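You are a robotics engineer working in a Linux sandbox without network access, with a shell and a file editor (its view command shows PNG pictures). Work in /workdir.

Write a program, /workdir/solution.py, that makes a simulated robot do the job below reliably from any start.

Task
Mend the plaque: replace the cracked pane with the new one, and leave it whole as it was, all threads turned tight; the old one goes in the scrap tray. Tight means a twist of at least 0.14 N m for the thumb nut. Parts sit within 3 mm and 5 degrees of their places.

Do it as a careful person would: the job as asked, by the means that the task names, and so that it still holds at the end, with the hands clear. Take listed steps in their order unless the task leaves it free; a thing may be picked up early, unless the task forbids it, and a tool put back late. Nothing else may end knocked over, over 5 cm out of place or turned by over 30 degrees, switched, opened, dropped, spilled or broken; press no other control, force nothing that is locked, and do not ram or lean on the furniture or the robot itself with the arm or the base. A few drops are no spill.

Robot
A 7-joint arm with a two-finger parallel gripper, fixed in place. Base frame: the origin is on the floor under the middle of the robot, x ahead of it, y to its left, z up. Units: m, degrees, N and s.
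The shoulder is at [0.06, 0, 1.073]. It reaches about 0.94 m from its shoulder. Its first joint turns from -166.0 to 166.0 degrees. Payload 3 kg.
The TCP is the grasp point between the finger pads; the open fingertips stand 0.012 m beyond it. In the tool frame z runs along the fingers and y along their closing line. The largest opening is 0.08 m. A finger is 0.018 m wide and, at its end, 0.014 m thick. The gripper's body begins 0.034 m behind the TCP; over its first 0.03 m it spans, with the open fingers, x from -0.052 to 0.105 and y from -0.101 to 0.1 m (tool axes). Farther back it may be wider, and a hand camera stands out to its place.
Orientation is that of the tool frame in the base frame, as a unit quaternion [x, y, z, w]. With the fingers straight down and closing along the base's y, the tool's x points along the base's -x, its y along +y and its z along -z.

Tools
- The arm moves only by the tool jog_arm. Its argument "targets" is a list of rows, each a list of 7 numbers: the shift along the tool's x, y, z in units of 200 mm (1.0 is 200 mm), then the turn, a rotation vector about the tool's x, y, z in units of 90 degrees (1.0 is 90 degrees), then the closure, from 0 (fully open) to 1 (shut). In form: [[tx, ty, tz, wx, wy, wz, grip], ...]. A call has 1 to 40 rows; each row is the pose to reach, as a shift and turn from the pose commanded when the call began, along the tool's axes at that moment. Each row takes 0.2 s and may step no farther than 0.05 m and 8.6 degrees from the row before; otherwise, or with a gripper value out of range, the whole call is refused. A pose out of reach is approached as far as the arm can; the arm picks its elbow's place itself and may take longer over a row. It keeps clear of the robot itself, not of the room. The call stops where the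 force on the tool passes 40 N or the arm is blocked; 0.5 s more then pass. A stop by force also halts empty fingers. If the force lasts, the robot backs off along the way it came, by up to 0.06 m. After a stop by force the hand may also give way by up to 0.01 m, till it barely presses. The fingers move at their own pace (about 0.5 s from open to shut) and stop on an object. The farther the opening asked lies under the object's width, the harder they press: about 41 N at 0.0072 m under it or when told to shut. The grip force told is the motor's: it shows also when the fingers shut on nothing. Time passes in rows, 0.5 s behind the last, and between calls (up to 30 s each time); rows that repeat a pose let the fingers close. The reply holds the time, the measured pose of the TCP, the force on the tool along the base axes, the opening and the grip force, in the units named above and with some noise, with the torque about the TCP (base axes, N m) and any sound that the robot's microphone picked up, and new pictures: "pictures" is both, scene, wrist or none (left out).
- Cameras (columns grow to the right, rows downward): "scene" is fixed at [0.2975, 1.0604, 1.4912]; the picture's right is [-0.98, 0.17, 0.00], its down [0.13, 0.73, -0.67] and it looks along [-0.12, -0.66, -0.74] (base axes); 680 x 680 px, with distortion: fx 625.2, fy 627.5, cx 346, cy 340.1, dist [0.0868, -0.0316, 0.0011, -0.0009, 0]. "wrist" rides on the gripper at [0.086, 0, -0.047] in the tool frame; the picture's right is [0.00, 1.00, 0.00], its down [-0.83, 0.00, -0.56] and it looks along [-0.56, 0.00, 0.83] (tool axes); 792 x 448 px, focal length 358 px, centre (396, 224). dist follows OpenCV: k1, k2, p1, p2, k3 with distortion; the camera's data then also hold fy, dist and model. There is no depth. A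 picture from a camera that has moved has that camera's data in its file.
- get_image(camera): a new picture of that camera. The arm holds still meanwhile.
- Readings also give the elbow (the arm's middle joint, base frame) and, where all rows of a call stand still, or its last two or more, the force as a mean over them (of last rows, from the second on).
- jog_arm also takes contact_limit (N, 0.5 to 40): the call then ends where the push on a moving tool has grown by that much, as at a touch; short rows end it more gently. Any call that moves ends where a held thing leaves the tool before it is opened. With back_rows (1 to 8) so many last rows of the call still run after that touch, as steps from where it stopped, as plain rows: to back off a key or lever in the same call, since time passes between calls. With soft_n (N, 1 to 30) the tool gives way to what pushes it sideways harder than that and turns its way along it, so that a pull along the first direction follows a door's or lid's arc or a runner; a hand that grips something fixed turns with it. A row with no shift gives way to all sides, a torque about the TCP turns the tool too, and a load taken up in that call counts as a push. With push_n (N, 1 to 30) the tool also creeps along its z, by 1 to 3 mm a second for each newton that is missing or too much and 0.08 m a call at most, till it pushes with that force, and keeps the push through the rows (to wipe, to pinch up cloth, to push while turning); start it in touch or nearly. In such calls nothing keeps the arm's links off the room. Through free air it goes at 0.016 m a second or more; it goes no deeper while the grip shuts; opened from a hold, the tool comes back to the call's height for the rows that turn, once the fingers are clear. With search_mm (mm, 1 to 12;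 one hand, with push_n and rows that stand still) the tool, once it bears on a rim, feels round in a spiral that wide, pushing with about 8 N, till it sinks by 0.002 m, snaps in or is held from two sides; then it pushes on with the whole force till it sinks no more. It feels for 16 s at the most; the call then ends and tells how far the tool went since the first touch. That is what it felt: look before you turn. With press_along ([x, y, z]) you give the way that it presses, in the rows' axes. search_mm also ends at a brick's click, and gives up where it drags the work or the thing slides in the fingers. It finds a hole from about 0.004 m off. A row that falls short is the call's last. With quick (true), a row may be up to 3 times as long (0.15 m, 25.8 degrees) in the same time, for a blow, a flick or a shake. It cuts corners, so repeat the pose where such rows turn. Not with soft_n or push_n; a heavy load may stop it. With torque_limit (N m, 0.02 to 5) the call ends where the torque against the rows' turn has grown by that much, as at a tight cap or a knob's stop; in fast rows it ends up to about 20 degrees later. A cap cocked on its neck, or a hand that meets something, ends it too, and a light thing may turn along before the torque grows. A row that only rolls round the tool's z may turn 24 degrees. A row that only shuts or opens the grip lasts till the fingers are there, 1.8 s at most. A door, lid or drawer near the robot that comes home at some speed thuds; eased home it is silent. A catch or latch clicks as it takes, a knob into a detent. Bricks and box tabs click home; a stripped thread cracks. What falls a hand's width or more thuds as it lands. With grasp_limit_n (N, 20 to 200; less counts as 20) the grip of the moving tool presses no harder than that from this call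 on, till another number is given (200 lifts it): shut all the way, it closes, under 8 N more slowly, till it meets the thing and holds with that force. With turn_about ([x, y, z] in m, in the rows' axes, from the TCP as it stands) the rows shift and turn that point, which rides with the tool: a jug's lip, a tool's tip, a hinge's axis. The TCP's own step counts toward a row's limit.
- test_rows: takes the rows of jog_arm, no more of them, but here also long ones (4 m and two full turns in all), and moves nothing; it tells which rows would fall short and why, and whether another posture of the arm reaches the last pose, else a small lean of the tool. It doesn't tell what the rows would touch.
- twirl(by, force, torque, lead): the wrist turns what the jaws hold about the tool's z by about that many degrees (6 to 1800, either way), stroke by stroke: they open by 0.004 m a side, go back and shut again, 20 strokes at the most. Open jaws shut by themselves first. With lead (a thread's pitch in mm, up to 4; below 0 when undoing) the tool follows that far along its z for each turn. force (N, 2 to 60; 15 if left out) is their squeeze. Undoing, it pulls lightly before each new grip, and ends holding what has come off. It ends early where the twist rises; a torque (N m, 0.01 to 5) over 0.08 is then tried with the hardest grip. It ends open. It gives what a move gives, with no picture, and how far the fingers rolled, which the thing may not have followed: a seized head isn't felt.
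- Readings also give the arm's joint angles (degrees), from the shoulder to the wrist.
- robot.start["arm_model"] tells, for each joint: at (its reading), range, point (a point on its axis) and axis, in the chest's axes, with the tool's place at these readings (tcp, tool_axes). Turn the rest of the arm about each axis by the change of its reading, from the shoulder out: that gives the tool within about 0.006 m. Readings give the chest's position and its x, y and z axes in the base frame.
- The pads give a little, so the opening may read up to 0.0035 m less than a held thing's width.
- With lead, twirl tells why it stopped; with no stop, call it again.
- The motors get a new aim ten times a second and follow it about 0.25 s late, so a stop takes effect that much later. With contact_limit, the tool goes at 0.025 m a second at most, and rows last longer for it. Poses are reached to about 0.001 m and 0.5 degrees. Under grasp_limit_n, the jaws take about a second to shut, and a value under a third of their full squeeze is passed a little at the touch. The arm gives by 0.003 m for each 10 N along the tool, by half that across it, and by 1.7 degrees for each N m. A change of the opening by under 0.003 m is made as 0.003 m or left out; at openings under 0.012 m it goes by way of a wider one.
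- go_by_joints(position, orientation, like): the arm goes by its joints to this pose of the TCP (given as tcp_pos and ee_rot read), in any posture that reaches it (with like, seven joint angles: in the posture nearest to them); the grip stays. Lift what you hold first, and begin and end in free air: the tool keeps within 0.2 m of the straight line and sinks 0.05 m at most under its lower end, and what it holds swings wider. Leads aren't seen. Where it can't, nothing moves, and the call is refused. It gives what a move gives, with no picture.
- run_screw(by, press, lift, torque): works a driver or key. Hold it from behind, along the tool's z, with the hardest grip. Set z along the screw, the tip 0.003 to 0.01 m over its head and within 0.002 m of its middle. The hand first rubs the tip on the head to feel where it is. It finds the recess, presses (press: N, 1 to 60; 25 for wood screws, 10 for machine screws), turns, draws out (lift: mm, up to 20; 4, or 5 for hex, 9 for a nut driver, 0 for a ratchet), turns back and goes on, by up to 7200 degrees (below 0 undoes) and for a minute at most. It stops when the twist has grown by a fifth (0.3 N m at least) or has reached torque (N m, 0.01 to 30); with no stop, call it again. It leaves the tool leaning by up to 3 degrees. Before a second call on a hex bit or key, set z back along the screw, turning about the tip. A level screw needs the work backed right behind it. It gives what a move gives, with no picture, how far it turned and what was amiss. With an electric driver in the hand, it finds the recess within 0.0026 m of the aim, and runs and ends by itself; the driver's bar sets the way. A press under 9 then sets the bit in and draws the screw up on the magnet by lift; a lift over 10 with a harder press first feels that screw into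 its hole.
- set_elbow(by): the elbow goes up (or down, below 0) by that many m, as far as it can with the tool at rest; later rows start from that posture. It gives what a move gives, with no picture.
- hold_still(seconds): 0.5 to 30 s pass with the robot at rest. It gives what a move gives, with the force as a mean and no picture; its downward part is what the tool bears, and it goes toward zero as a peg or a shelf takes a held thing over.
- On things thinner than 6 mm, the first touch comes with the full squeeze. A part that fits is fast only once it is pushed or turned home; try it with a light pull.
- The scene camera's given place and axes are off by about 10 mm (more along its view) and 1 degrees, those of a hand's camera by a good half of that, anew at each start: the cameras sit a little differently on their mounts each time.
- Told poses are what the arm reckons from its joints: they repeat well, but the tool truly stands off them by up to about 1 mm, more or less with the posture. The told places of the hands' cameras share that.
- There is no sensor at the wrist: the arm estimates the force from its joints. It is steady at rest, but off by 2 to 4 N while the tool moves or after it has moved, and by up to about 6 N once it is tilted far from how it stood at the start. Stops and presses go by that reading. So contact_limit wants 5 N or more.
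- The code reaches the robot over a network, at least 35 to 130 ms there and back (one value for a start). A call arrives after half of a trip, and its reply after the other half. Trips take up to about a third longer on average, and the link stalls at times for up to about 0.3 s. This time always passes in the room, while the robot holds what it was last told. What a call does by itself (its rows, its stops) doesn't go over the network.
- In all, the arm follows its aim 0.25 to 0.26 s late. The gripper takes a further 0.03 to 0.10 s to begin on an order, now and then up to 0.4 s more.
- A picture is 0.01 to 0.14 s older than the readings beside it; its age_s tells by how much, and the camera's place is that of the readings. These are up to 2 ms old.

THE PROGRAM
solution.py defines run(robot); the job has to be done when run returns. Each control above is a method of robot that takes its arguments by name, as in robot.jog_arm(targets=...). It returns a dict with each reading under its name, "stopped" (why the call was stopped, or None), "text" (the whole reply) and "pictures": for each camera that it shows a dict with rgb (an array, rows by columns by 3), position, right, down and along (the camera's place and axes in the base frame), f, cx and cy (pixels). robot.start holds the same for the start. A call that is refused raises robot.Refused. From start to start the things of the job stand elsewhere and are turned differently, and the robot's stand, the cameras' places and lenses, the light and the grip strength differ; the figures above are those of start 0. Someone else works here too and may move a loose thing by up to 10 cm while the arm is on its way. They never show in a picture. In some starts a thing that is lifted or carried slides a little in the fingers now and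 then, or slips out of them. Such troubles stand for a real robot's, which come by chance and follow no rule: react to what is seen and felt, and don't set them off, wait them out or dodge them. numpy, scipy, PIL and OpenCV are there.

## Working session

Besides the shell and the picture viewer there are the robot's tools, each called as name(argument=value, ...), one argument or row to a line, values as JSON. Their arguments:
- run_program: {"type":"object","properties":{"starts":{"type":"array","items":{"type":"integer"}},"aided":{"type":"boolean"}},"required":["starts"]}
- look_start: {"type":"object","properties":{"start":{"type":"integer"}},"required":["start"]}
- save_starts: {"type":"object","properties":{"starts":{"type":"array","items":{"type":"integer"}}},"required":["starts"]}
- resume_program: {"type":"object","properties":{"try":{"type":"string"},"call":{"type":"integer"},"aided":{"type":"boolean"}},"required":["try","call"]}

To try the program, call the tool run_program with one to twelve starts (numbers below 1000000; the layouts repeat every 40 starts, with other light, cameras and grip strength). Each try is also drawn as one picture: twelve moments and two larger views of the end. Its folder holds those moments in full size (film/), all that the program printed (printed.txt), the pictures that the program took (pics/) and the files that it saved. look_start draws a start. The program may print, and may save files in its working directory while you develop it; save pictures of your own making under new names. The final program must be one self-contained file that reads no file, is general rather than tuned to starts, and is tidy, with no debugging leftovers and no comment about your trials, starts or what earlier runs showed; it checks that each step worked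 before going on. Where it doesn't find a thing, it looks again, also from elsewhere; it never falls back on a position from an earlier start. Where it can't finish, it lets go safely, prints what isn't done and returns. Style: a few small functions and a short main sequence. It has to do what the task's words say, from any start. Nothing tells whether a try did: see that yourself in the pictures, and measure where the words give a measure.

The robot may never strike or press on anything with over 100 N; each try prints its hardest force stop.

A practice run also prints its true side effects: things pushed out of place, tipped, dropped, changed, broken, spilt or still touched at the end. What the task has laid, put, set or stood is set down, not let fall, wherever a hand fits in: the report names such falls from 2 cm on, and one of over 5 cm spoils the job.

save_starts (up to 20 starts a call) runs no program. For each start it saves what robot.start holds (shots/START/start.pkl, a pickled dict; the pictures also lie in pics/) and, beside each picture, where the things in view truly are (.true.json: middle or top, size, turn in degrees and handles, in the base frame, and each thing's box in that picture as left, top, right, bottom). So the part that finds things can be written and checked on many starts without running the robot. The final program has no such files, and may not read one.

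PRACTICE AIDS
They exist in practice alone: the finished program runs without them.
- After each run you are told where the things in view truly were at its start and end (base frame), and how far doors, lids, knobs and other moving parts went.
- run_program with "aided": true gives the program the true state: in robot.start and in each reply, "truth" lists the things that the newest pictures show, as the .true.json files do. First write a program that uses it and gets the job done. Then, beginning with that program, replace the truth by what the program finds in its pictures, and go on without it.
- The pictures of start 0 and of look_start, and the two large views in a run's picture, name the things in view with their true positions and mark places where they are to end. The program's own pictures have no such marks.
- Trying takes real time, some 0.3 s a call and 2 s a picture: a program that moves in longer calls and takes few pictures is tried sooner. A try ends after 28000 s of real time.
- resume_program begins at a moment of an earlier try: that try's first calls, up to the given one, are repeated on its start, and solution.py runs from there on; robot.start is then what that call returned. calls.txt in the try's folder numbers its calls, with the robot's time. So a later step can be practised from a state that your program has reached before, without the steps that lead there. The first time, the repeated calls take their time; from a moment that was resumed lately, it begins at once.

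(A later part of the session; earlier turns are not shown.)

View /workdir/pics/m0.jpg

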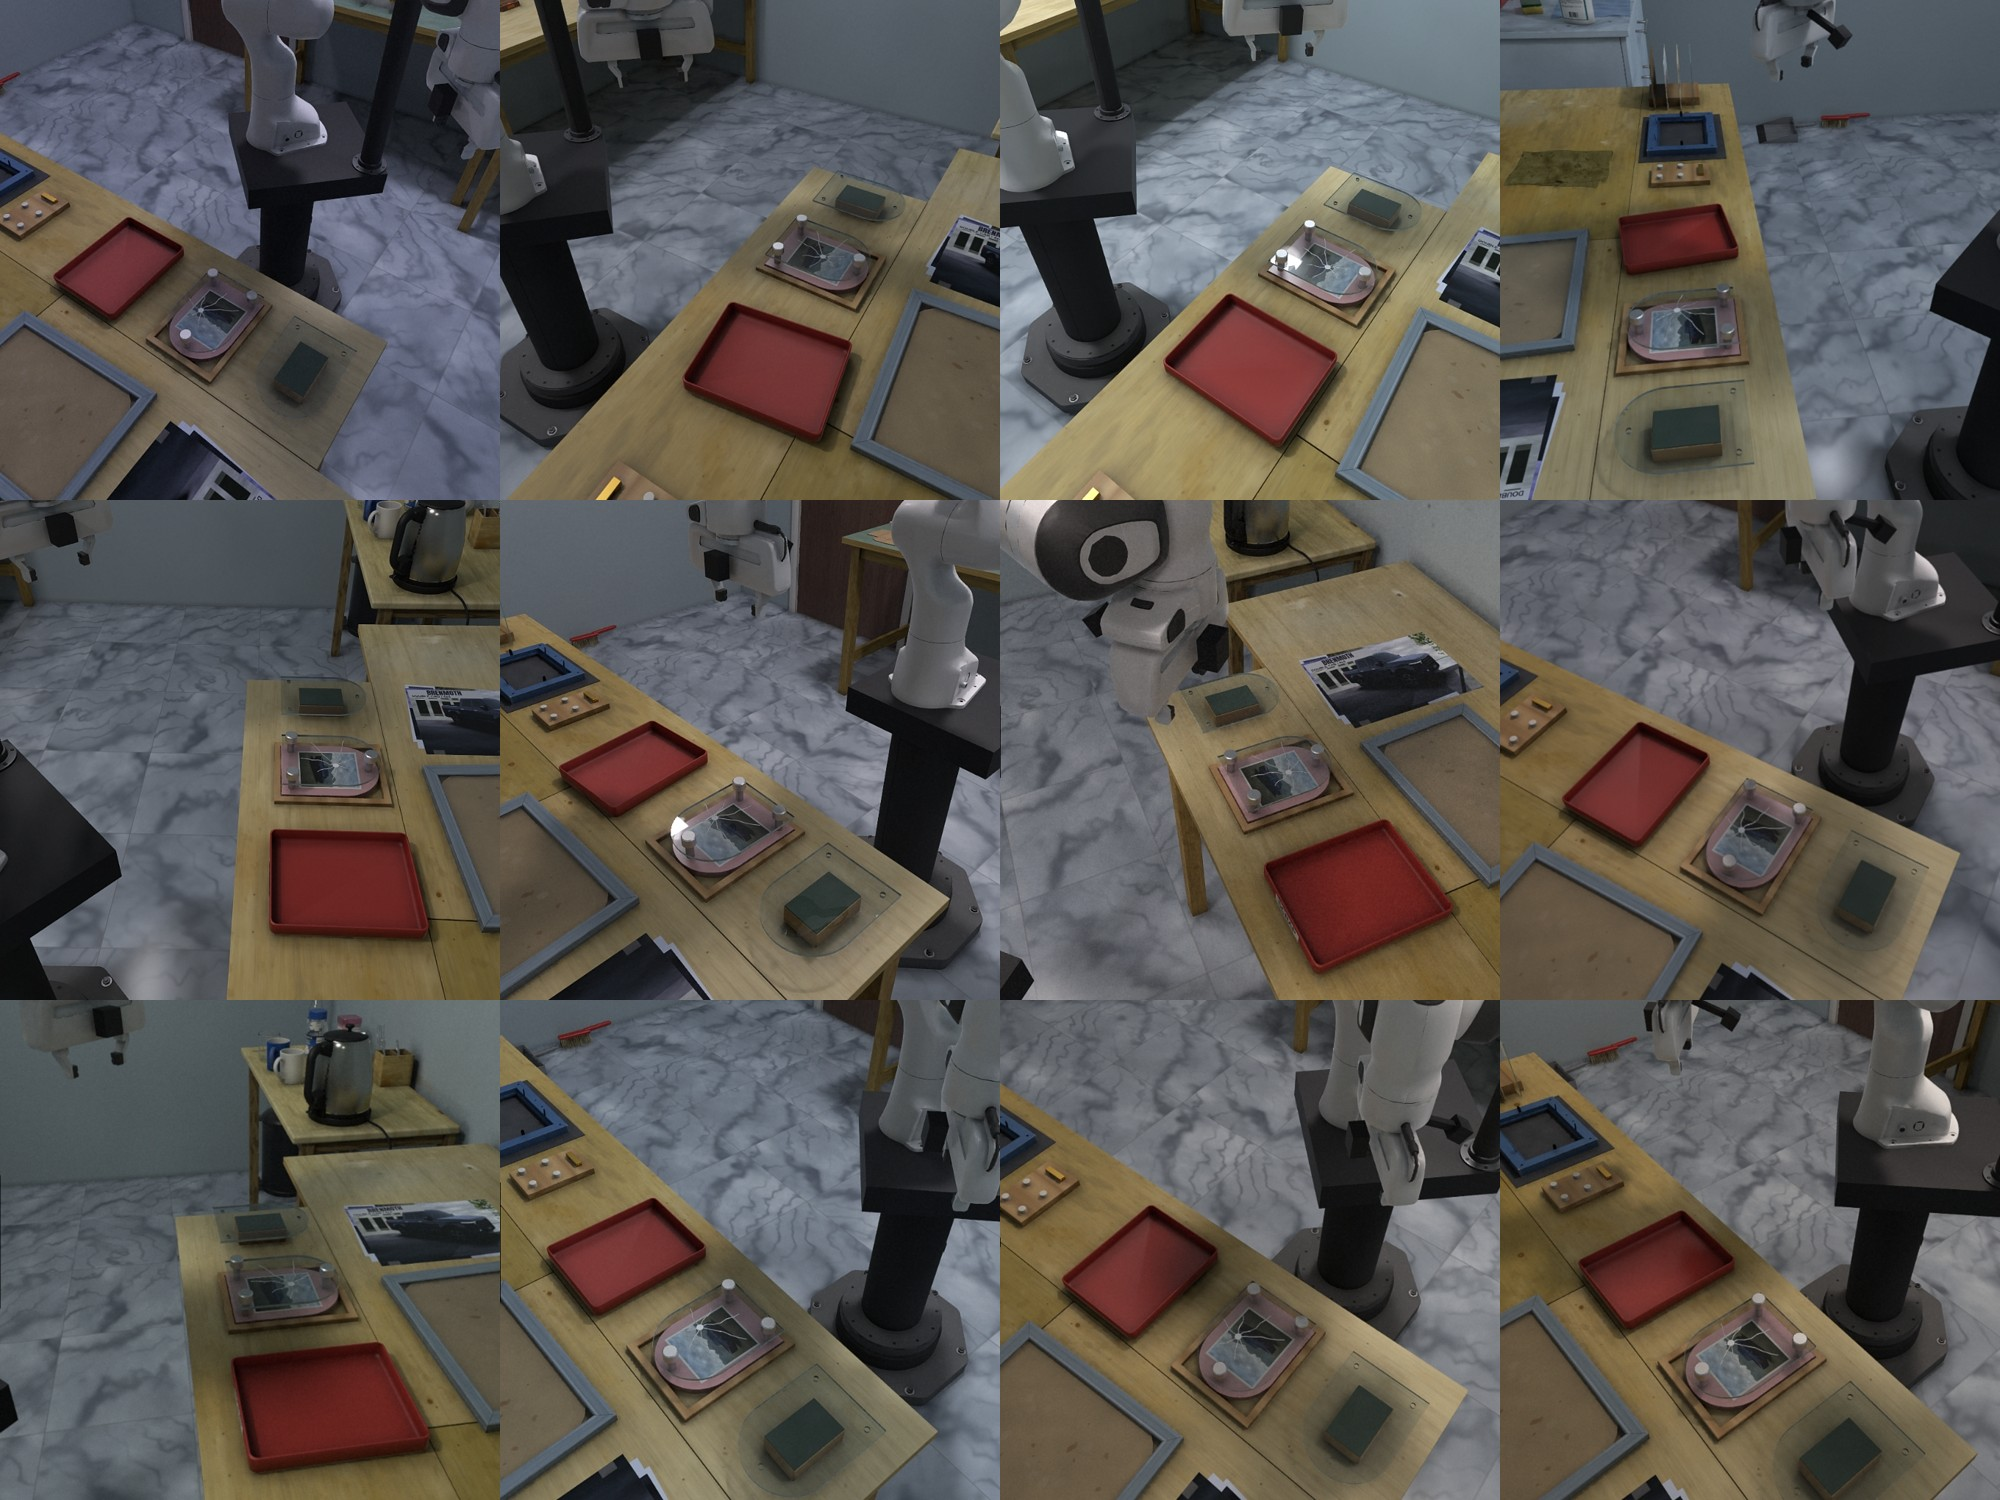

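```bash
cd /workdir; mkdir -p dev; cat > dev/base.py <<'E'
import numpy as np, cv2, pickle
from scipy.spatial.transform import Rotation as Rot

def Rz(d): return Rot.from_euler('z',d,degrees=True).as_matrix()
def Rx(d): return Rot.from_euler('x',d,degrees=True).as_matrix()
def Ry(d): return Rot.from_euler('y',d,degrees=True).as_matrix()

class Arm:
    def __init__(s,robot):
        s.r=robot; s.last=robot.start; s.grip=1-robot.start['finger_gap']/0.08; s.sync(); s.n=0
    def sync(s):
        s.p=np.array(s.last['tcp_pos'],float); s.R=Rot.from_quat(s.last['ee_rot']).as_matrix()
    def rows(s,p,R,grip,step=0.04,turn=8.0):
        dp=s.R.T@(p-s.p); rv=Rot.from_matrix(s.R.T@R).as_rotvec(degrees=True)
        n=max(1,int(np.ceil(max(np.linalg.norm(dp)/step,np.linalg.norm(rv)/turn))))
        return [[*(dp*k/n/0.2),*(rv*k/n/90),grip] for k in range(1,n+1)]
    def move(s,p=None,R=None,gap=None,step=0.04,turn=8.0,hold=0,**kw):
        p=s.p if p is None else np.array(p,float); R=s.R if R is None else R
        if gap is not None: s.grip=1-gap/0.08
        while True:
            rows=s.rows(p,R,s.grip,step,turn); rows+=[rows[-1]]*hold
            part=rows[:40]
            s.last=s.r.jog_arm(targets=[[float(v) for v in r] for r in part],**kw)
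            if s.last['stopped']:
                print('STOP',s.last['stopped']); s.sync(); break
            s.p=s.p+s.R@np.array(part[-1][:3])*0.2; s.R=s.R@Rot.from_rotvec(np.array(part[-1][3:6])*90,degrees=True).as_matrix()
            if len(rows)<=40: break
        return s.last
    def joints(s,p,R,like=None):
        kw={} if like is None else {'like':[float(v) for v in like]}
        s.last=s.r.go_by_joints(position=[float(v) for v in p],orientation=[float(v) for v in Rot.from_matrix(R).as_quat()],**kw)
        s.sync(); return s.last
    def snap(s,name,cam='wrist'):
        r=s.r.get_image(camera=cam)
        d=dict(r['pictures'][cam]); d['tcp']=s.last['tcp_pos']; d['quat']=s.last['ee_rot']; d['truth']=r.get('truth')
        pickle.dump(d,open(name+'.pkl','wb')); return d
def thing(truth,name): return [t for t in truth if t['name']==name]
E
cat > dev/e1.py <<'E'
def run(robot):
    a=Arm(robot)
    t=thing(robot.start['truth'],'cracked pane')[0]
    O=np.array(t['centre'])*[1,1,0]; B=Rz(t['yaw'])
    D=np.array([[0,1,0],[1,0,0],[0,0,-1.]]).T   # tool x along +Y
    D=Rz(180)@D
    def view(name,target,dist,yaw,elev):
        R=B@Rz(yaw)@D@Ry(34.2-(90-elev))
        along=R@np.array([-.562,0,.827])
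        cam=O+B@np.array(target)-along*dist
        p=cam-R@np.array([.086,0,-.047])
        r=a.move(p,R); print(name,p,r['text'])
        a.snap(name)
    view('a',[0,0,.75],.35,0,70)
    view('b',[0,0,.75],.2,0,90)
    view('c',[-.2,0,.75],.2,0,90)
    view('d',[-.2,-.05,.75],.22,0,35)
    view('e',[0,-.05,.75],.22,0,35)
    view('f',[0.24,-.05,.75],.25,0,45)
    view('g',[0.24,0,.75],.25,0,90)
E
cat dev/base.py dev/e1.py > solution.py
```

```text
(no output)
```

run_program(
  starts=[0],
  aided=true,
)

```text
start 0: the program ran to its end; ended at 16 s after 14 calls; force stops 0; side effects: none; picture: runs/003_start0/film.png
truly, at the start (base frame, m): new pane middle [0.155, 0.707, 0.752], turned -45.0 degrees; thumb nut middle [0.213, 0.55, 0.765], turned -45.0 degrees; thumb nut middle [0.281, 0.482, 0.765], turned -45.0 degrees; thumb nut middle [0.346, 0.615, 0.765], turned -45.0 degrees; cracked pane middle [0.297, 0.566, 0.756], turned -45.0 degrees; scrap top [0.467, 0.396, 0.724], turned -45.0 degrees
truly, at the end (base frame, m): new pane middle [0.155, 0.707, 0.752], turned -45.0 degrees; thumb nut middle [0.213, 0.55, 0.765], turned -45.0 degrees; thumb nut middle [0.281, 0.482, 0.765], turned -45.0 degrees; thumb nut middle [0.346, 0.615, 0.765], turned -45.0 degrees; cracked pane middle [0.297, 0.566, 0.756], turned -45.0 degrees; scrap top [0.467, 0.396, 0.724], turned -45.0 degrees; scrap tray middle [0.467, 0.396, 0.733], turned -45.0 degrees; wall bumper middle [0.685, 0.246, 0.735], turned -45.0 degrees; wall bumper middle [0.651, 0.212, 0.735], turned -45.0 degrees; brass hanger middle [0.634, 0.161, 0.735], turned -45.0 degrees; wall bumper middle [0.719, 0.212, 0.735], turned -45.0 degrees; wall bumper middle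 [0.685, 0.178, 0.735], turned -45.0 degrees; large picture frame middle [0.604, 0.676, 0.727], turned 138.0 degrees; grey frame glass middle [0.604, 0.676, 0.727], turned 138.0 degrees; spotted backing board middle [0.604, 0.676, 0.724], turned 138.0 degrees; arched plaque middle [0.297, 0.566, 0.742], turned -45.0 degrees
truly, parts that move: left steel tab turns from 0 (shut) to 100 (open) degrees: 100 at the start, 100 to 100 on the way, 100 at the end; far left steel tab turns from 0 (shut) to 100 (open) degrees: 100 at the start, 100 to 100 on the way, 100 at the end
 1.0]]
c [0.18719745 0.73904016 0.86276534] t: 6.0
tcp_pos: [0.2642, 0.6589, 0.8628]
ee_rot: [-0.365, 0.884, -0.113, -0.271]
contact_force: [2.6, 3.3, 2.9]
ft_torque: [-0.11, 0.14, -0.03]
finger_gap: 0.08
grasp_force: 0.0
joint angles: [63.4, 77.6, 20.5, 23.4, -4.8, 111.0, 28.3]
elbow: [0.179, 0.3039, 1.0651]
out of reach, approached as far as the arm can: row 3 (row 3: the arm is stretched; short by 0.012 m and 0.0 degrees)
joints allow a turn about the tool's z of: [90.0, -240.0]
chest position: [-0.0, 0.0, 1.073]
chest axes: [[1.0, 0.0002, -0.0001], [-0.0002, 1.0, 0.0], [0.0001, 0.0, 1.0]]
d [0.06145922 0.61330193 0.86277915] t: 10.4
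tcp_pos: [0.1397, 0.5334, 0.862]
ee_rot: [-0.376, 0.909, 0.07, 0.167]
contact_force: [1.2, 1.1, 1.0]
ft_torque: [-0.05, -0.06, 0.05]
finger_gap: 0.08
grasp_force: 0.1
joint angles: [11.7, 44.9, 70.9, 132.2, -88.5, 49.2, 98.2]
elbow: [0.2809, 0.1252, 1.2782]
joints allow a turn about the tool's z of: [20.0, -300.0]
chest position: [-0.0, -0.0001, 1.073]
chest axes: [[1.0, 0.0, 0.0], [0.0, 1.0, 0.0001], [0.0, -0.0001, 1.0]]
e [0.20288057 0.47188057 0.86277915] t: 12.2
tcp_pos: [0.2806, 0.3913, 0.8621]
ee_rot: [-0.377, 0.909, 0.072, 0.166]
contact_force: [4.0, 1.4, -0.5]
ft_torque: [0.0, 0.33, 0.27]
finger_gap: 0.08
grasp_force: 0.1
joint angles: [-26.5, 35.5, 77.1, 148.9, -94.5, 32.8, 84.1]
elbow: [0.2739, -0.0169, 1.319]
joints allow a turn about the tool's z of: [30.0, -290.0]
chest position: [-0.0, 0.0, 1.073]
chest axes: [[1.0, 0.0, 0.0], [0.0, 1.0, 0.0], [0.0, 0.0, 1.0]]
f [0.37232892 0.30191766 0.89670811] t: 14.3
tcp_pos: [0.4506, 0.2214, 0.8963]
ee_rot: [-0.383, 0.919, 0.038, 0.085]
contact_force: [1.1, 0.7, -0.9]
ft_torque: [-0.15, -0.03, -0.05]
finger_gap: 0.08
grasp_force: 0.0
joint angles: [-66.0, 42.6, 86.7, 147.7, -68.4, 40.3, 29.2]
elbow: [0.2241, -0.1649, 1.3029]
joints allow a turn about the tool's z of: [140.0, -240.0]
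chest position: [-0.0001, -0.0001, 1.073]
chest axes: [[1.0, -0.0001, 0.0001], [0.0001, 1.0, 0.0001], [-0.0001, -0.0001, 1.0]]
g [0.49832527 0.42791402 0.91275967] t: 16.3
tcp_pos: [0.5753, 0.3481, 0.9126]
ee_rot: [-0.368, 0.882, -0.112, -0.271]
contact_force: [1.8, 2.1, 2.3]
ft_torque: [-0.26, -0.06, -0.07]
finger_gap: 0.08
grasp_force: 0.0
joint angles: [2.4, 61.1, 56.6, 68.8, -42.8, 107.6, 11.3]
elbow: [0.3549, 0.082, 1.186]
joints allow a turn about the tool's z of: [120.0, -230.0]
chest position: [-0.0, 0.0001, 1.073]
chest axes: [[1.0, 0.0003, 0.0], [-0.0003, 1.0, 0.0], [0.0, 0.0, 1.0]]
```

```bash
cd /workdir; ls runs/003_start0 runs/003_start0/pics; head -30 runs/003_start0/printed.txt; cat runs/003_start0/calls.txt | cut -c1-200
cat > mont.py <<'E'
import sys
from PIL import Image
out=sys.argv[1]; cols=int(sys.argv[2]); fs=sys.argv[3:]
ims=[Image.open(f) for f in fs]
w=max(i.width for i in ims); h=max(i.height for i in ims)
M=Image.new('RGB',(cols*w,-(-len(ims)//cols)*h))
for k,i in enumerate(ims): M.paste(i,((k%cols)*w,(k//cols)*h))
M.save(out,quality=92)
E
python3 mont.py pics/m.jpg 2 runs/003_start0/pics/*wrist.png
```

```text
runs/003_start0:
a.pkl
b.pkl
c.pkl
calls.txt
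d.pkl
e.pkl
f.pkl
film
film.png
g.pkl
pics
printed.txt
solution.py

runs/003_start0/pics:
000_scene.json
000_scene.png
000_wrist.json
000_wrist.png
002_wrist.json
002_wrist.png
004_wrist.json
004_wrist.png
007_wrist.json
007_wrist.png
009_wrist.json
009_wrist.png
012_wrist.json
012_wrist.png
014_wrist.json
014_wrist.png
016_wrist.json
016_wrist.png
a [0.26317001 0.53217001 1.01219755] t: 2.8
tcp_pos: [0.2637, 0.5316, 1.0123]
ee_rot: [-0.379, 0.917, -0.047, -0.117]
contact_force: [1.7, 2.4, 0.7]
ft_torque: [-0.21, 0.11, -0.06]
finger_gap: 0.08
grasp_force: 0.1
joint angles: [39.1, 16.6, 30.8, 106.2, -2.3, 72.6, 25.8]
elbow: [0.156, 0.133, 1.3559]
joints allow a turn about the tool's z of: [90.0, -270.0]
chest position: [-0.0002, 0.0, 1.073]
chest axes: [[1.0, -0.0001, 0.0002], [0.0001, 1.0, 0.0], [-0.0002, 0.0, 1.0]]
b [0.32861881 0.59761881 0.86276534] t: 4.4
tcp_pos: [0.3293, 0.5971, 0.8635]
ee_rot: [-0.366, 0.884, -0.11, -0.271]
contact_force: [1.9, 0.3, 1.9]
ft_torque: [-0.03, 0.09, -0.26]
finger_gap: 0.08
grasp_force: 0.0
joint angles: [48.7, 59.2, 24.2, 59.5, -8.0, 96.3, 24.1]
elbow: [0.2389, 0.2551, 1.17]
joints allow a turn about the tool's z of: [100.0, -250.0]
chest position: [-0.0001, -0.0001, 1.073]
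chest axes: [[1.0, 0.0, 0.0001], [0.0, 1.0, 0.0001], [-0.0001, -0.0001, 1.0]]
c [0.18719745 0.73904016 0.86276534] t: 6.0
tcp_pos: [0.2642, 0.6589, 0.8628]
ee_rot: [-0.365, 0.884, -0.113, -0.271]
contact_force: [2.6, 3.3, 2.9]
ft_torque: [-0.11, 0.14, -0.03]
finger_gap: 0.08
1 2.8 s jog_arm
2 2.9 s get_image
3 4.4 s jog_arm
4 4.5 s get_image
5 6.0 s jog_arm
6 6.0 s get_image
7 10.4 s jog_arm
8 10.4 s get_image
9 12.2 s jog_arm
10 12.3 s get_image
11 14.3 s jog_arm
12 14.3 s get_image
13 16.3 s jog_arm
14 16.4 s get_image
```

View /workdir/pics/m.jpg

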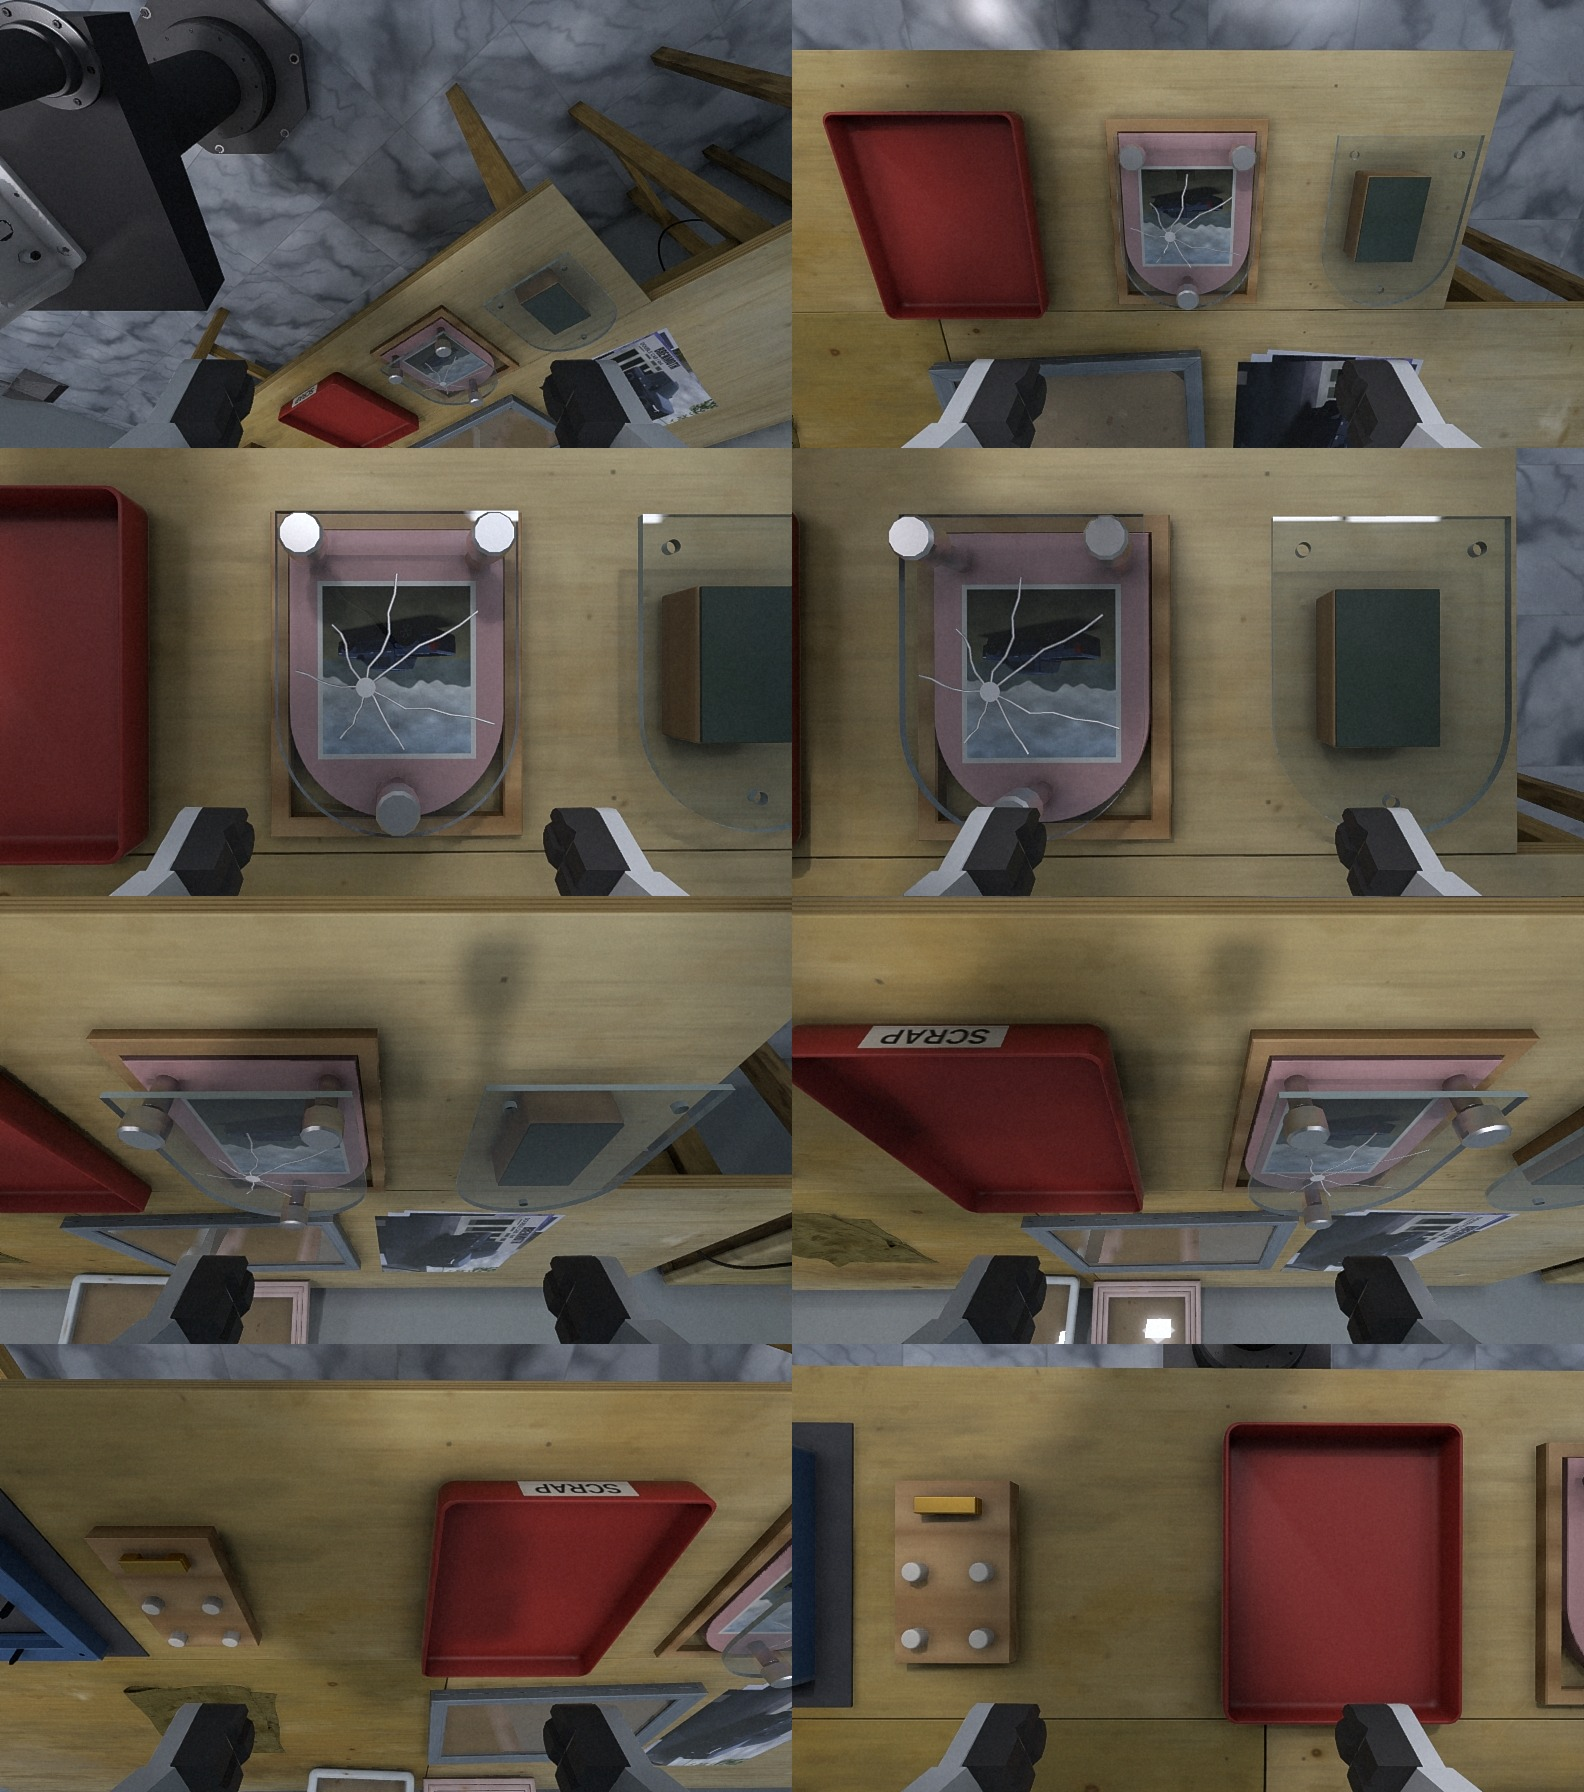

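```bash
cd /workdir; cat > dev/geo.py <<'E'
import numpy as np,pickle,cv2
from scipy.spatial.transform import Rotation as Rot
def Rz(d): return Rot.from_euler('z',d,degrees=True).as_matrix()
def load(f): return pickle.load(open(f,'rb'))
def ray(c,u,v):
    d=c['along']+c['right']*(u-c['cx'])/c['f']+c['down']*(v-c['cy'])/c['f']; return d/np.linalg.norm(d)
def hit(c,u,v,z):
    d=ray(c,u,v); return c['position']+d*(z-c['position'][2])/d[2]
def proj(c,P):
    q=np.asarray(P)-c['position']; z=q@c['along']; x=q@c['right']/z; y=q@c['down']/z
    if 'dist' in c:
        k1,k2,p1,p2,k3=c['dist']; r2=x*x+y*y; k=1+k1*r2+k2*r2**2+k3*r2**3
        x,y=x*k+2*p1*x*y+p2*(r2+2*x*x), y*k+p1*(r2+2*y*y)+2*p2*x*y
    return np.stack([c['cx']+c['f']*x,c['cy']+c.get('fy',c['f'])*y],-1)
def tri(obs):
    A=np.zeros((3,3));b=np.zeros(3)
    for c,u,v in obs:
        d=ray(c,u,v);M=np.eye(3)-np.outer(d,d);A+=M;b+=M@c['position']
    return np.linalg.solve(A,b)
def ortho(c,O,B,z,xr,yr,res=0.0005):
    X,Y=np.meshgrid(np.arange(xr[0],xr[1],res),np.arange(yr[1],yr[0],-res))
    P=O+np.stack([X,Y,X*0+z],-1)@B.T
    uv=proj(c,P).astype(np.float32)
    return cv2.remap(c['rgb'],uv[...,0],uv[...,1],cv2.INTER_CUBIC)
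def save(f,im): cv2.imwrite(f,im[...,::-1] if im.ndim==3 else im)
E
cat > dev/t.py <<'E'
from geo import *
C={k:load(f'../runs/003_start0/{k}.pkl') for k in 'abcdefg'}
O=np.array([.297,.5657,0]);B=Rz(-45)
L=lambda p:np.round(B.T@(p-O),4)
print('edge',L(hit(C['a'],396,50,.72)),L(hit(C['a'],720,51,.72)),L(hit(C['g'],396,24,.72)),L(hit(C['e'],396,16,.72)))
print('seam',L(hit(C['b'],396,403,.72)))
print(C['b']['truth'])
a=cv2.resize(C['e']['rgb'][110:360,420:792],None,fx=4,fy=4,interpolation=cv2.INTER_CUBIC)
save('../pics/z.jpg',a)
o=np.hstack([ortho(C['b'],O,B,.758,(-.1,.1),(-.12,.12),.00025),ortho(C['c'],O,B,.754,(-.3,-.1),(-.12,.12),.00025)])
for k in range(0,o.shape[1],40): o[::4,k]=255
for k in range(0,o.shape[0],40): o[k,::4]=255
save('../pics/o.jpg',o)
E
cd dev; python3 t.py
```

```text
edge [-2.000e-04 -1.575e-01  7.200e-01] [-0.2962 -0.1564  0.72  ] [ 0.3519 -0.1569  0.72  ] [ 0.1115 -0.1592  0.72  ]
seam [-0.      0.1178  0.72  ]
[{'name': 'new pane', 'centre': [0.155, 0.707, 0.752], 'size': [0.13, 0.175, 0.004], 'yaw': -45.0, 'tilt': 0, 'foot_top_z': [0.75, 0.754]}, {'name': 'thumb nut', 'centre': [0.213, 0.55, 0.765], 'size': [0.022, 0.022, 0.015], 'yaw': -45.0, 'tilt': 0, 'foot_top_z': [0.758, 0.773]}, {'name': 'thumb nut', 'centre': [0.281, 0.482, 0.765], 'size': [0.022, 0.022, 0.015], 'yaw': -45.0, 'tilt': 0, 'foot_top_z': [0.758, 0.773]}, {'name': 'thumb nut', 'centre': [0.346, 0.615, 0.765], 'size': [0.022, 0.022, 0.015], 'yaw': -45.0, 'tilt': 0, 'foot_top_z': [0.758, 0.773]}, {'name': 'cracked pane', 'centre': [0.297, 0.566, 0.756], 'size': [0.13, 0.175, 0.004], 'yaw': -45.0, 'tilt': 0, 'foot_top_z': [0.754, 0.758]}, {'name': 'scrap', 'top': [0.467, 0.396, 0.724], 'size': [0.164, 0.209], 'yaw': -45.0}, {'name': 'arched plaque', 'centre': [0.297, 0.566, 0.742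], 'size': [0.13, 0.175, 0.045], 'yaw': -45.0, 'tilt': 0, 'foot_top_z': [0.72, 0.764]}, {'name': 'scrap tray', 'centre': [0.467, 0.396, 0.733], 'size': [0.17, 0.215, 0.026], 'yaw': -45.0, 'tilt': 0, 'foot_top_z': [0.72, 0.746]}, {'name': 'large picture frame', 'centre': [0.604, 0.676, 0.727], 'size': [0.325, 0.236, 0.015], 'yaw': 138.0, 'tilt': 0, 'foot_top_z': [0.72, 0.735]}, {'name': 'grey frame glass', 'centre': [0.604, 0.676, 0.727], 'size': [0.297, 0.209, 0.002], 'yaw': 138.0, 'tilt': 0, 'foot_top_z': [0.726, 0.728]}, {'name': 'spotted backing board', 'centre': [0.604, 0.676, 0.724], 'size': [0.297, 0.208, 0.002], 'yaw': 138.0, 'tilt': 0, 'foot_top_z': [0.723, 0.726]}, {'name': 'silver pickup picture', 'centre': [0.382, 0.912, 0.72], 'corners': [[0.417, 1.068, 0.72], [0.222, 0.904, 0.72], [0.347, 0.755, 0.72], [0.543, 0.919, 0.72]], 'top_z': 0.72, 'own_corners': [[0.222, 0.904, 0.72], [0.347, 0.755, 0.72], [0.543, 0.919, 0.72], [0.417, 1.068, 0.72]], 'lies_open': 1.0}, {'name': 'purple brochure page', 'centre': [0.405, 0.917, 0.72], 'corners': [[0.444, 1.089, 0.72], [0.23, 0.893, 0.721], [0.366, 0.746, 0.72], [0.579, 0.942, 0.72]], 'top_z': 0.721, 'own_corners': [[0.366, 0.746, 0.72], [0.579, 0.942, 0.72], [0.444, 1.089, 0.72], [0.23, 0.893, 0.721]], 'lies_open': 1.0}, {'name': 'black pickup picture', 'centre': [0.416, 0.922, 0.721], 'corners': [[0.595, 0.952, 0.72], [0.447, 1.101, 0.72], [0.237, 0.891, 0.721], [0.385, 0.742, 0.72]], 'top_z': 0.721, 'own_corners': [[0.385, 0.742, 0.72], [0.595, 0.952, 0.72], [0.447, 1.101, 0.72], [0.237, 0.891, 0.721]], 'lies_open': 1.0}]
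```

View /workdir/pics/z.jpg

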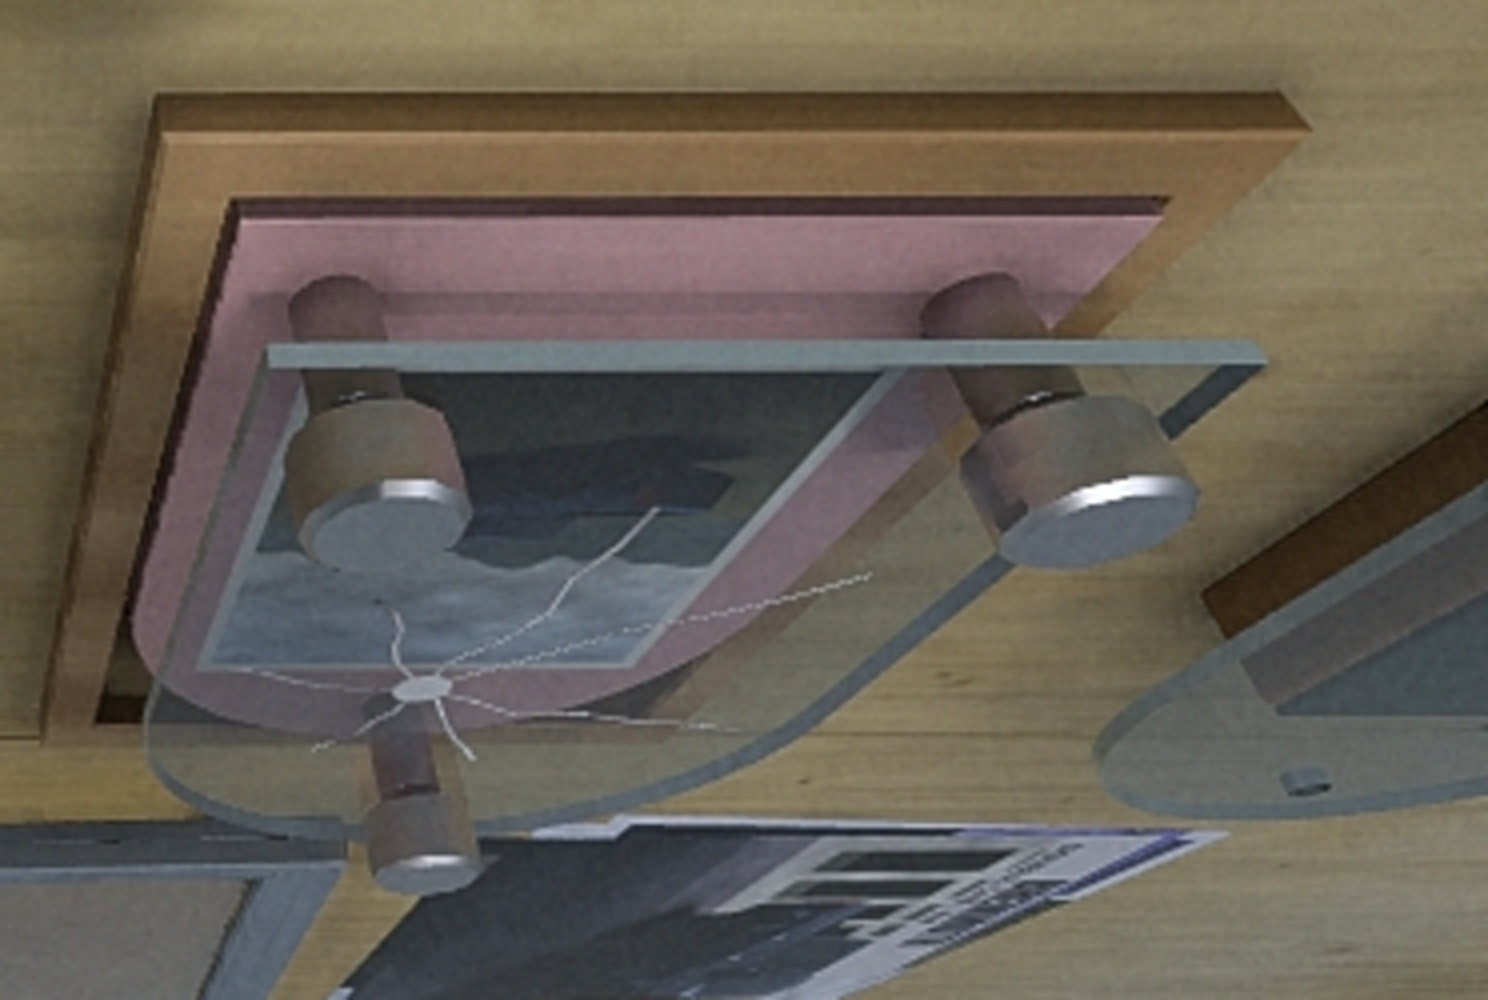

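View /workdir/pics/o.jpg

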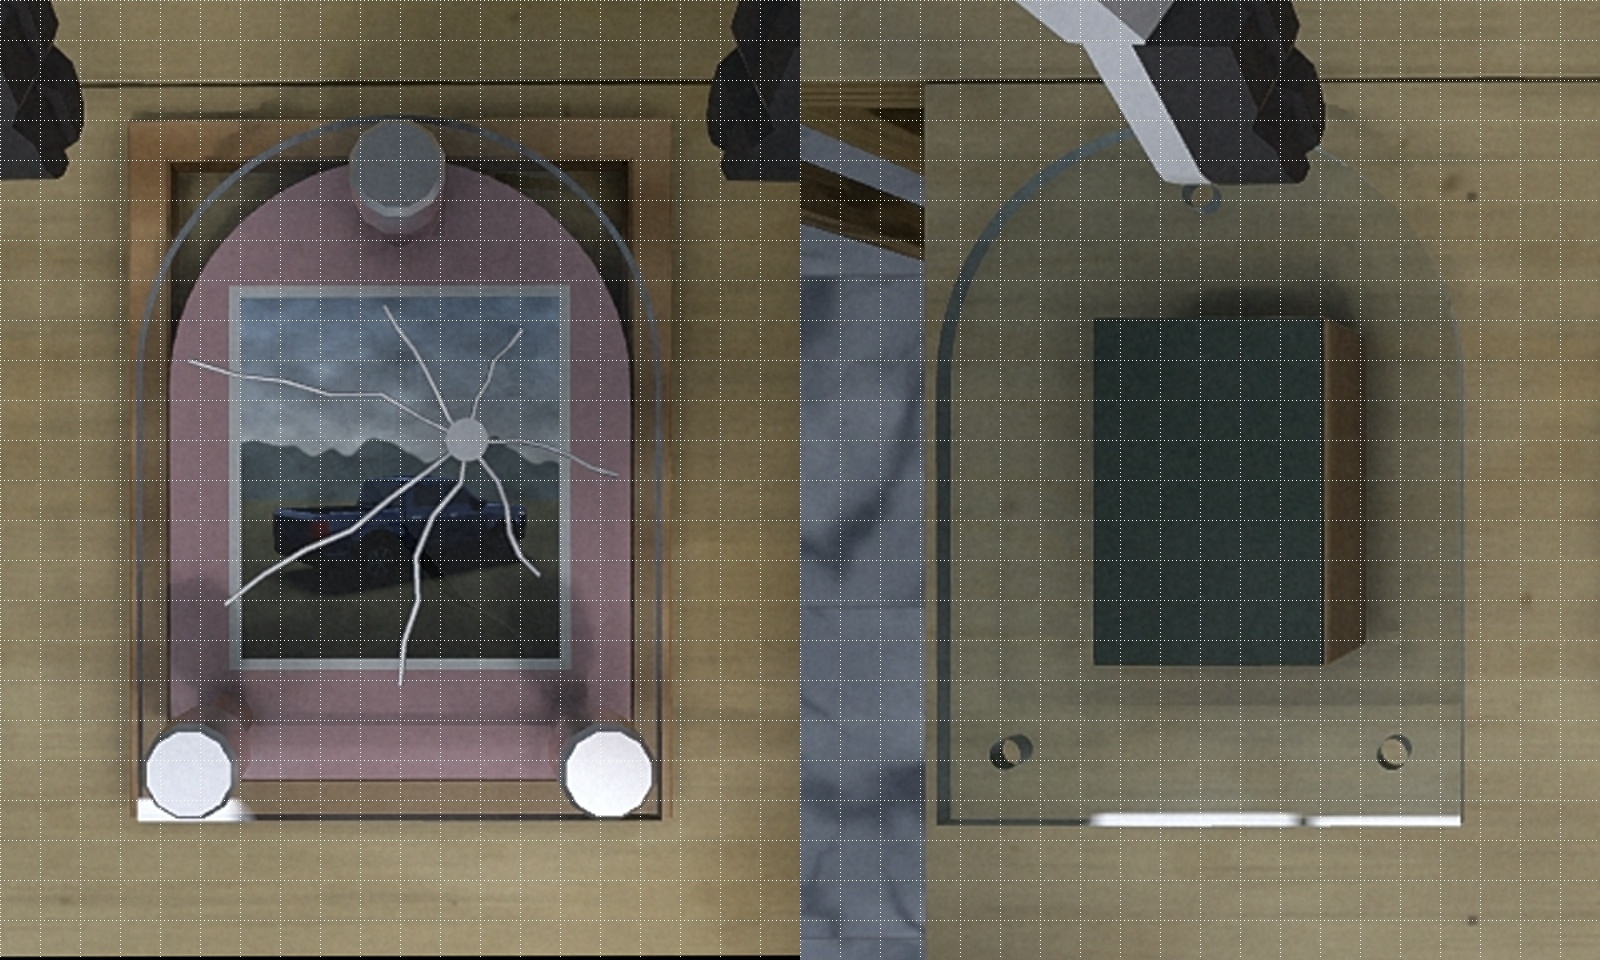

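```bash
cd /workdir; cat > dev/base.py <<'E'
import numpy as np, cv2, pickle
from scipy.spatial.transform import Rotation as Rot
np.set_printoptions(precision=4,suppress=True,linewidth=150)
def Rz(d): return Rot.from_euler('z',d,degrees=True).as_matrix()
def Rx(d): return Rot.from_euler('x',d,degrees=True).as_matrix()
def Ry(d): return Rot.from_euler('y',d,degrees=True).as_matrix()
D=Rz(180)@np.array([[0,1,0],[1,0,0],[0,0,-1.]]).T   # camera on the near side
LOG=open('log.txt','w')
def log(*a): print(*a,file=LOG,flush=True)
SKIP=('t:','tcp_pos','ee_rot','contact_force','ft_torque','finger_gap','grasp_force','joint angles','elbow','chest','joints allow')
class Arm:
    def __init__(s,robot,O,B):
        s.r=robot; s.O=O; s.B=B; s.grip=1-robot.start['finger_gap']/0.08; s.n=-1; s.take(robot.start,'start')
        if robot.start['grasp_force']>5: s.grip=1
    def take(s,r,tag=''):
        s.last=r; s.n+=1
        s.p=s.B.T@(np.array(r['tcp_pos'],float)-s.O); s.R=s.B.T@Rot.from_quat(r['ee_rot']).as_matrix()
        log(s.n,tag,'t',r['t'],s.p,'z',s.R[:,2].round(3),'F',(s.B.T@r['contact_force']).round(1),'T',r['ft_torque'],'gap',r['finger_gap'],r['grasp_force'],'q',[round(v) for v in r['joint angles']],'|'.join(l for l in r['text'].split('\n') if not l.startswith(SKIP)))
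        return r
    def path(s,poses,tag='',step=0.04,turn=8.0,hold=0,**kw):
        rows=[];p0,R0=s.p,s.R
        for p,R,gap in poses:
            if gap is not None: s.grip=1-gap/0.08
            rv=Rot.from_matrix(R0.T@R).as_rotvec(degrees=True)
            n=max(1,int(np.ceil(max(np.linalg.norm(p-p0)/step,np.linalg.norm(rv)/turn))))
            rows+=[(p0+(p-p0)*k/n,R0@Rot.from_rotvec(rv*k/n,degrees=True).as_matrix(),s.grip) for k in range(1,n+1)]
            p0,R0=p,R
        rows+=[rows[-1]]*hold
        p0,R0=s.p,s.R
        for i in range(0,len(rows),40):
            part=rows[i:i+40]
            T=[[float(v) for v in (*(R0.T@(p-p0)/.2),*(Rot.from_matrix(R0.T@R).as_rotvec(degrees=True)/90),min(1,max(0,g)))] for p,R,g in part]
            r=s.take(s.r.jog_arm(targets=T,**kw),tag)
            if r['stopped'] or 'out of reach' in r['text']: break
            p0,R0,_=part[-1]
        return r
    def move(s,p=None,R=None,gap=None,fine=False,**kw):
        p=s.p if p is None else np.array(p,float); R=s.R if R is None else R
        r=s.path([(p,R,gap)],**kw)
        if fine and not r['stopped']: r=s.path([(p,R,gap)],tag='fine')
        return r
    def joints(s,p,R,like=None):
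        kw={} if like is None else {'like':[float(v) for v in like]}
        return s.take(s.r.go_by_joints(position=[float(v) for v in s.O+s.B@p],orientation=[float(v) for v in Rot.from_matrix(s.B@R).as_quat()],**kw),'joints')
    def snap(s,name,cam='wrist'):
        r=s.r.get_image(camera=cam); s.n+=1
        d=dict(r['pictures'][cam]); d['tcp']=s.last['tcp_pos']; d['quat']=s.last['ee_rot']; d['truth']=r.get('truth'); d['gap']=s.last['finger_gap']
        for t in d['truth'] or []:
            if t['name'] in('thumb nut','new pane','cracked pane','arched plaque','scrap tray'): log('     ',name,t['name'],s.B.T@(np.array(t['centre'])-s.O),t['yaw'],t['tilt'],t['foot_top_z'])
        pickle.dump(d,open(name+'.pkl','wb')); return d
    def view(s,name,target,dist,yaw,elev):
        R=Rz(yaw)@D@Ry(34.2-(90-elev))
        along=R@np.array([-.562,0,.827])
        s.move(np.array(target)-along*dist-R@np.array([.086,0,-.047]),R,tag=name)
        return s.snap(name)
def thing(truth,name): return [t for t in truth if t['name']==name]
E
cat > dev/e2.py <<'E'
def run(robot):
    a=Arm(robot,np.array([.297,.5657,0]),Rz(-45))
    R=Rz(45)@D
    n=np.array([.048,-.0705,0])
    a.move(n+[0,0,.85],R,gap=.04)
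    a.move(n+[0,0,.80],R,fine=True); a.snap('a')
    a.move(n+[0,0,.7725],R,fine=True,step=.01); a.snap('b')
    for k in range(8):
        r=a.take(robot.twirl(by=-360,force=20,lead=-1.0,torque=1.0),'twirl')
        if k==0: log(r.keys())
        a.snap(f'c{k}')
        if r['grasp_force']>3: break
    a.move(a.p+[0,0,.03],step=.005); a.snap('d')
    a.view('e',n+[0,0,.76],.13,0,60)
E
cat dev/base.py dev/e2.py > solution.py
```

```text
(no output)
```

run_program(
  starts=[0],
  aided=true,
)

```text
start 0: the program ran to its end; ended at 207 s after 25 calls; force stops 0; side effects: none; picture: runs/004_start0/film.png
truly, at the start (base frame, m): new pane middle [0.155, 0.707, 0.752], turned -45.0 degrees; thumb nut middle [0.213, 0.55, 0.765], turned -45.0 degrees; thumb nut middle [0.281, 0.482, 0.765], turned -45.0 degrees; thumb nut middle [0.346, 0.615, 0.765], turned -45.0 degrees; cracked pane middle [0.297, 0.566, 0.756], turned -45.0 degrees; scrap top [0.467, 0.396, 0.724], turned -45.0 degrees
truly, at the end (base frame, m): new pane middle [0.155, 0.707, 0.752], turned -45.0 degrees; thumb nut middle [0.213, 0.549, 0.765], turned -45.0 degrees; thumb nut middle [0.282, 0.472, 0.769], turned 152.0 degrees; thumb nut middle [0.346, 0.614, 0.765], turned -45.0 degrees; cracked pane middle [0.297, 0.565, 0.756], turned -45.0 degrees; scrap top [0.467, 0.396, 0.724], turned -45.0 degrees; arched plaque middle [0.297, 0.565, 0.742], turned -45.0 degrees; scrap tray middle [0.467, 0.396, 0.733], turned -45.0 degrees; large picture frame middle [0.604, 0.676, 0.727], turned 138.0 degrees; grey frame glass middle [0.604, 0.676, 0.727], turned 138.0 degrees; spotted backing board middle [0.604, 0.676, 0.724], turned 138.0 degrees
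```

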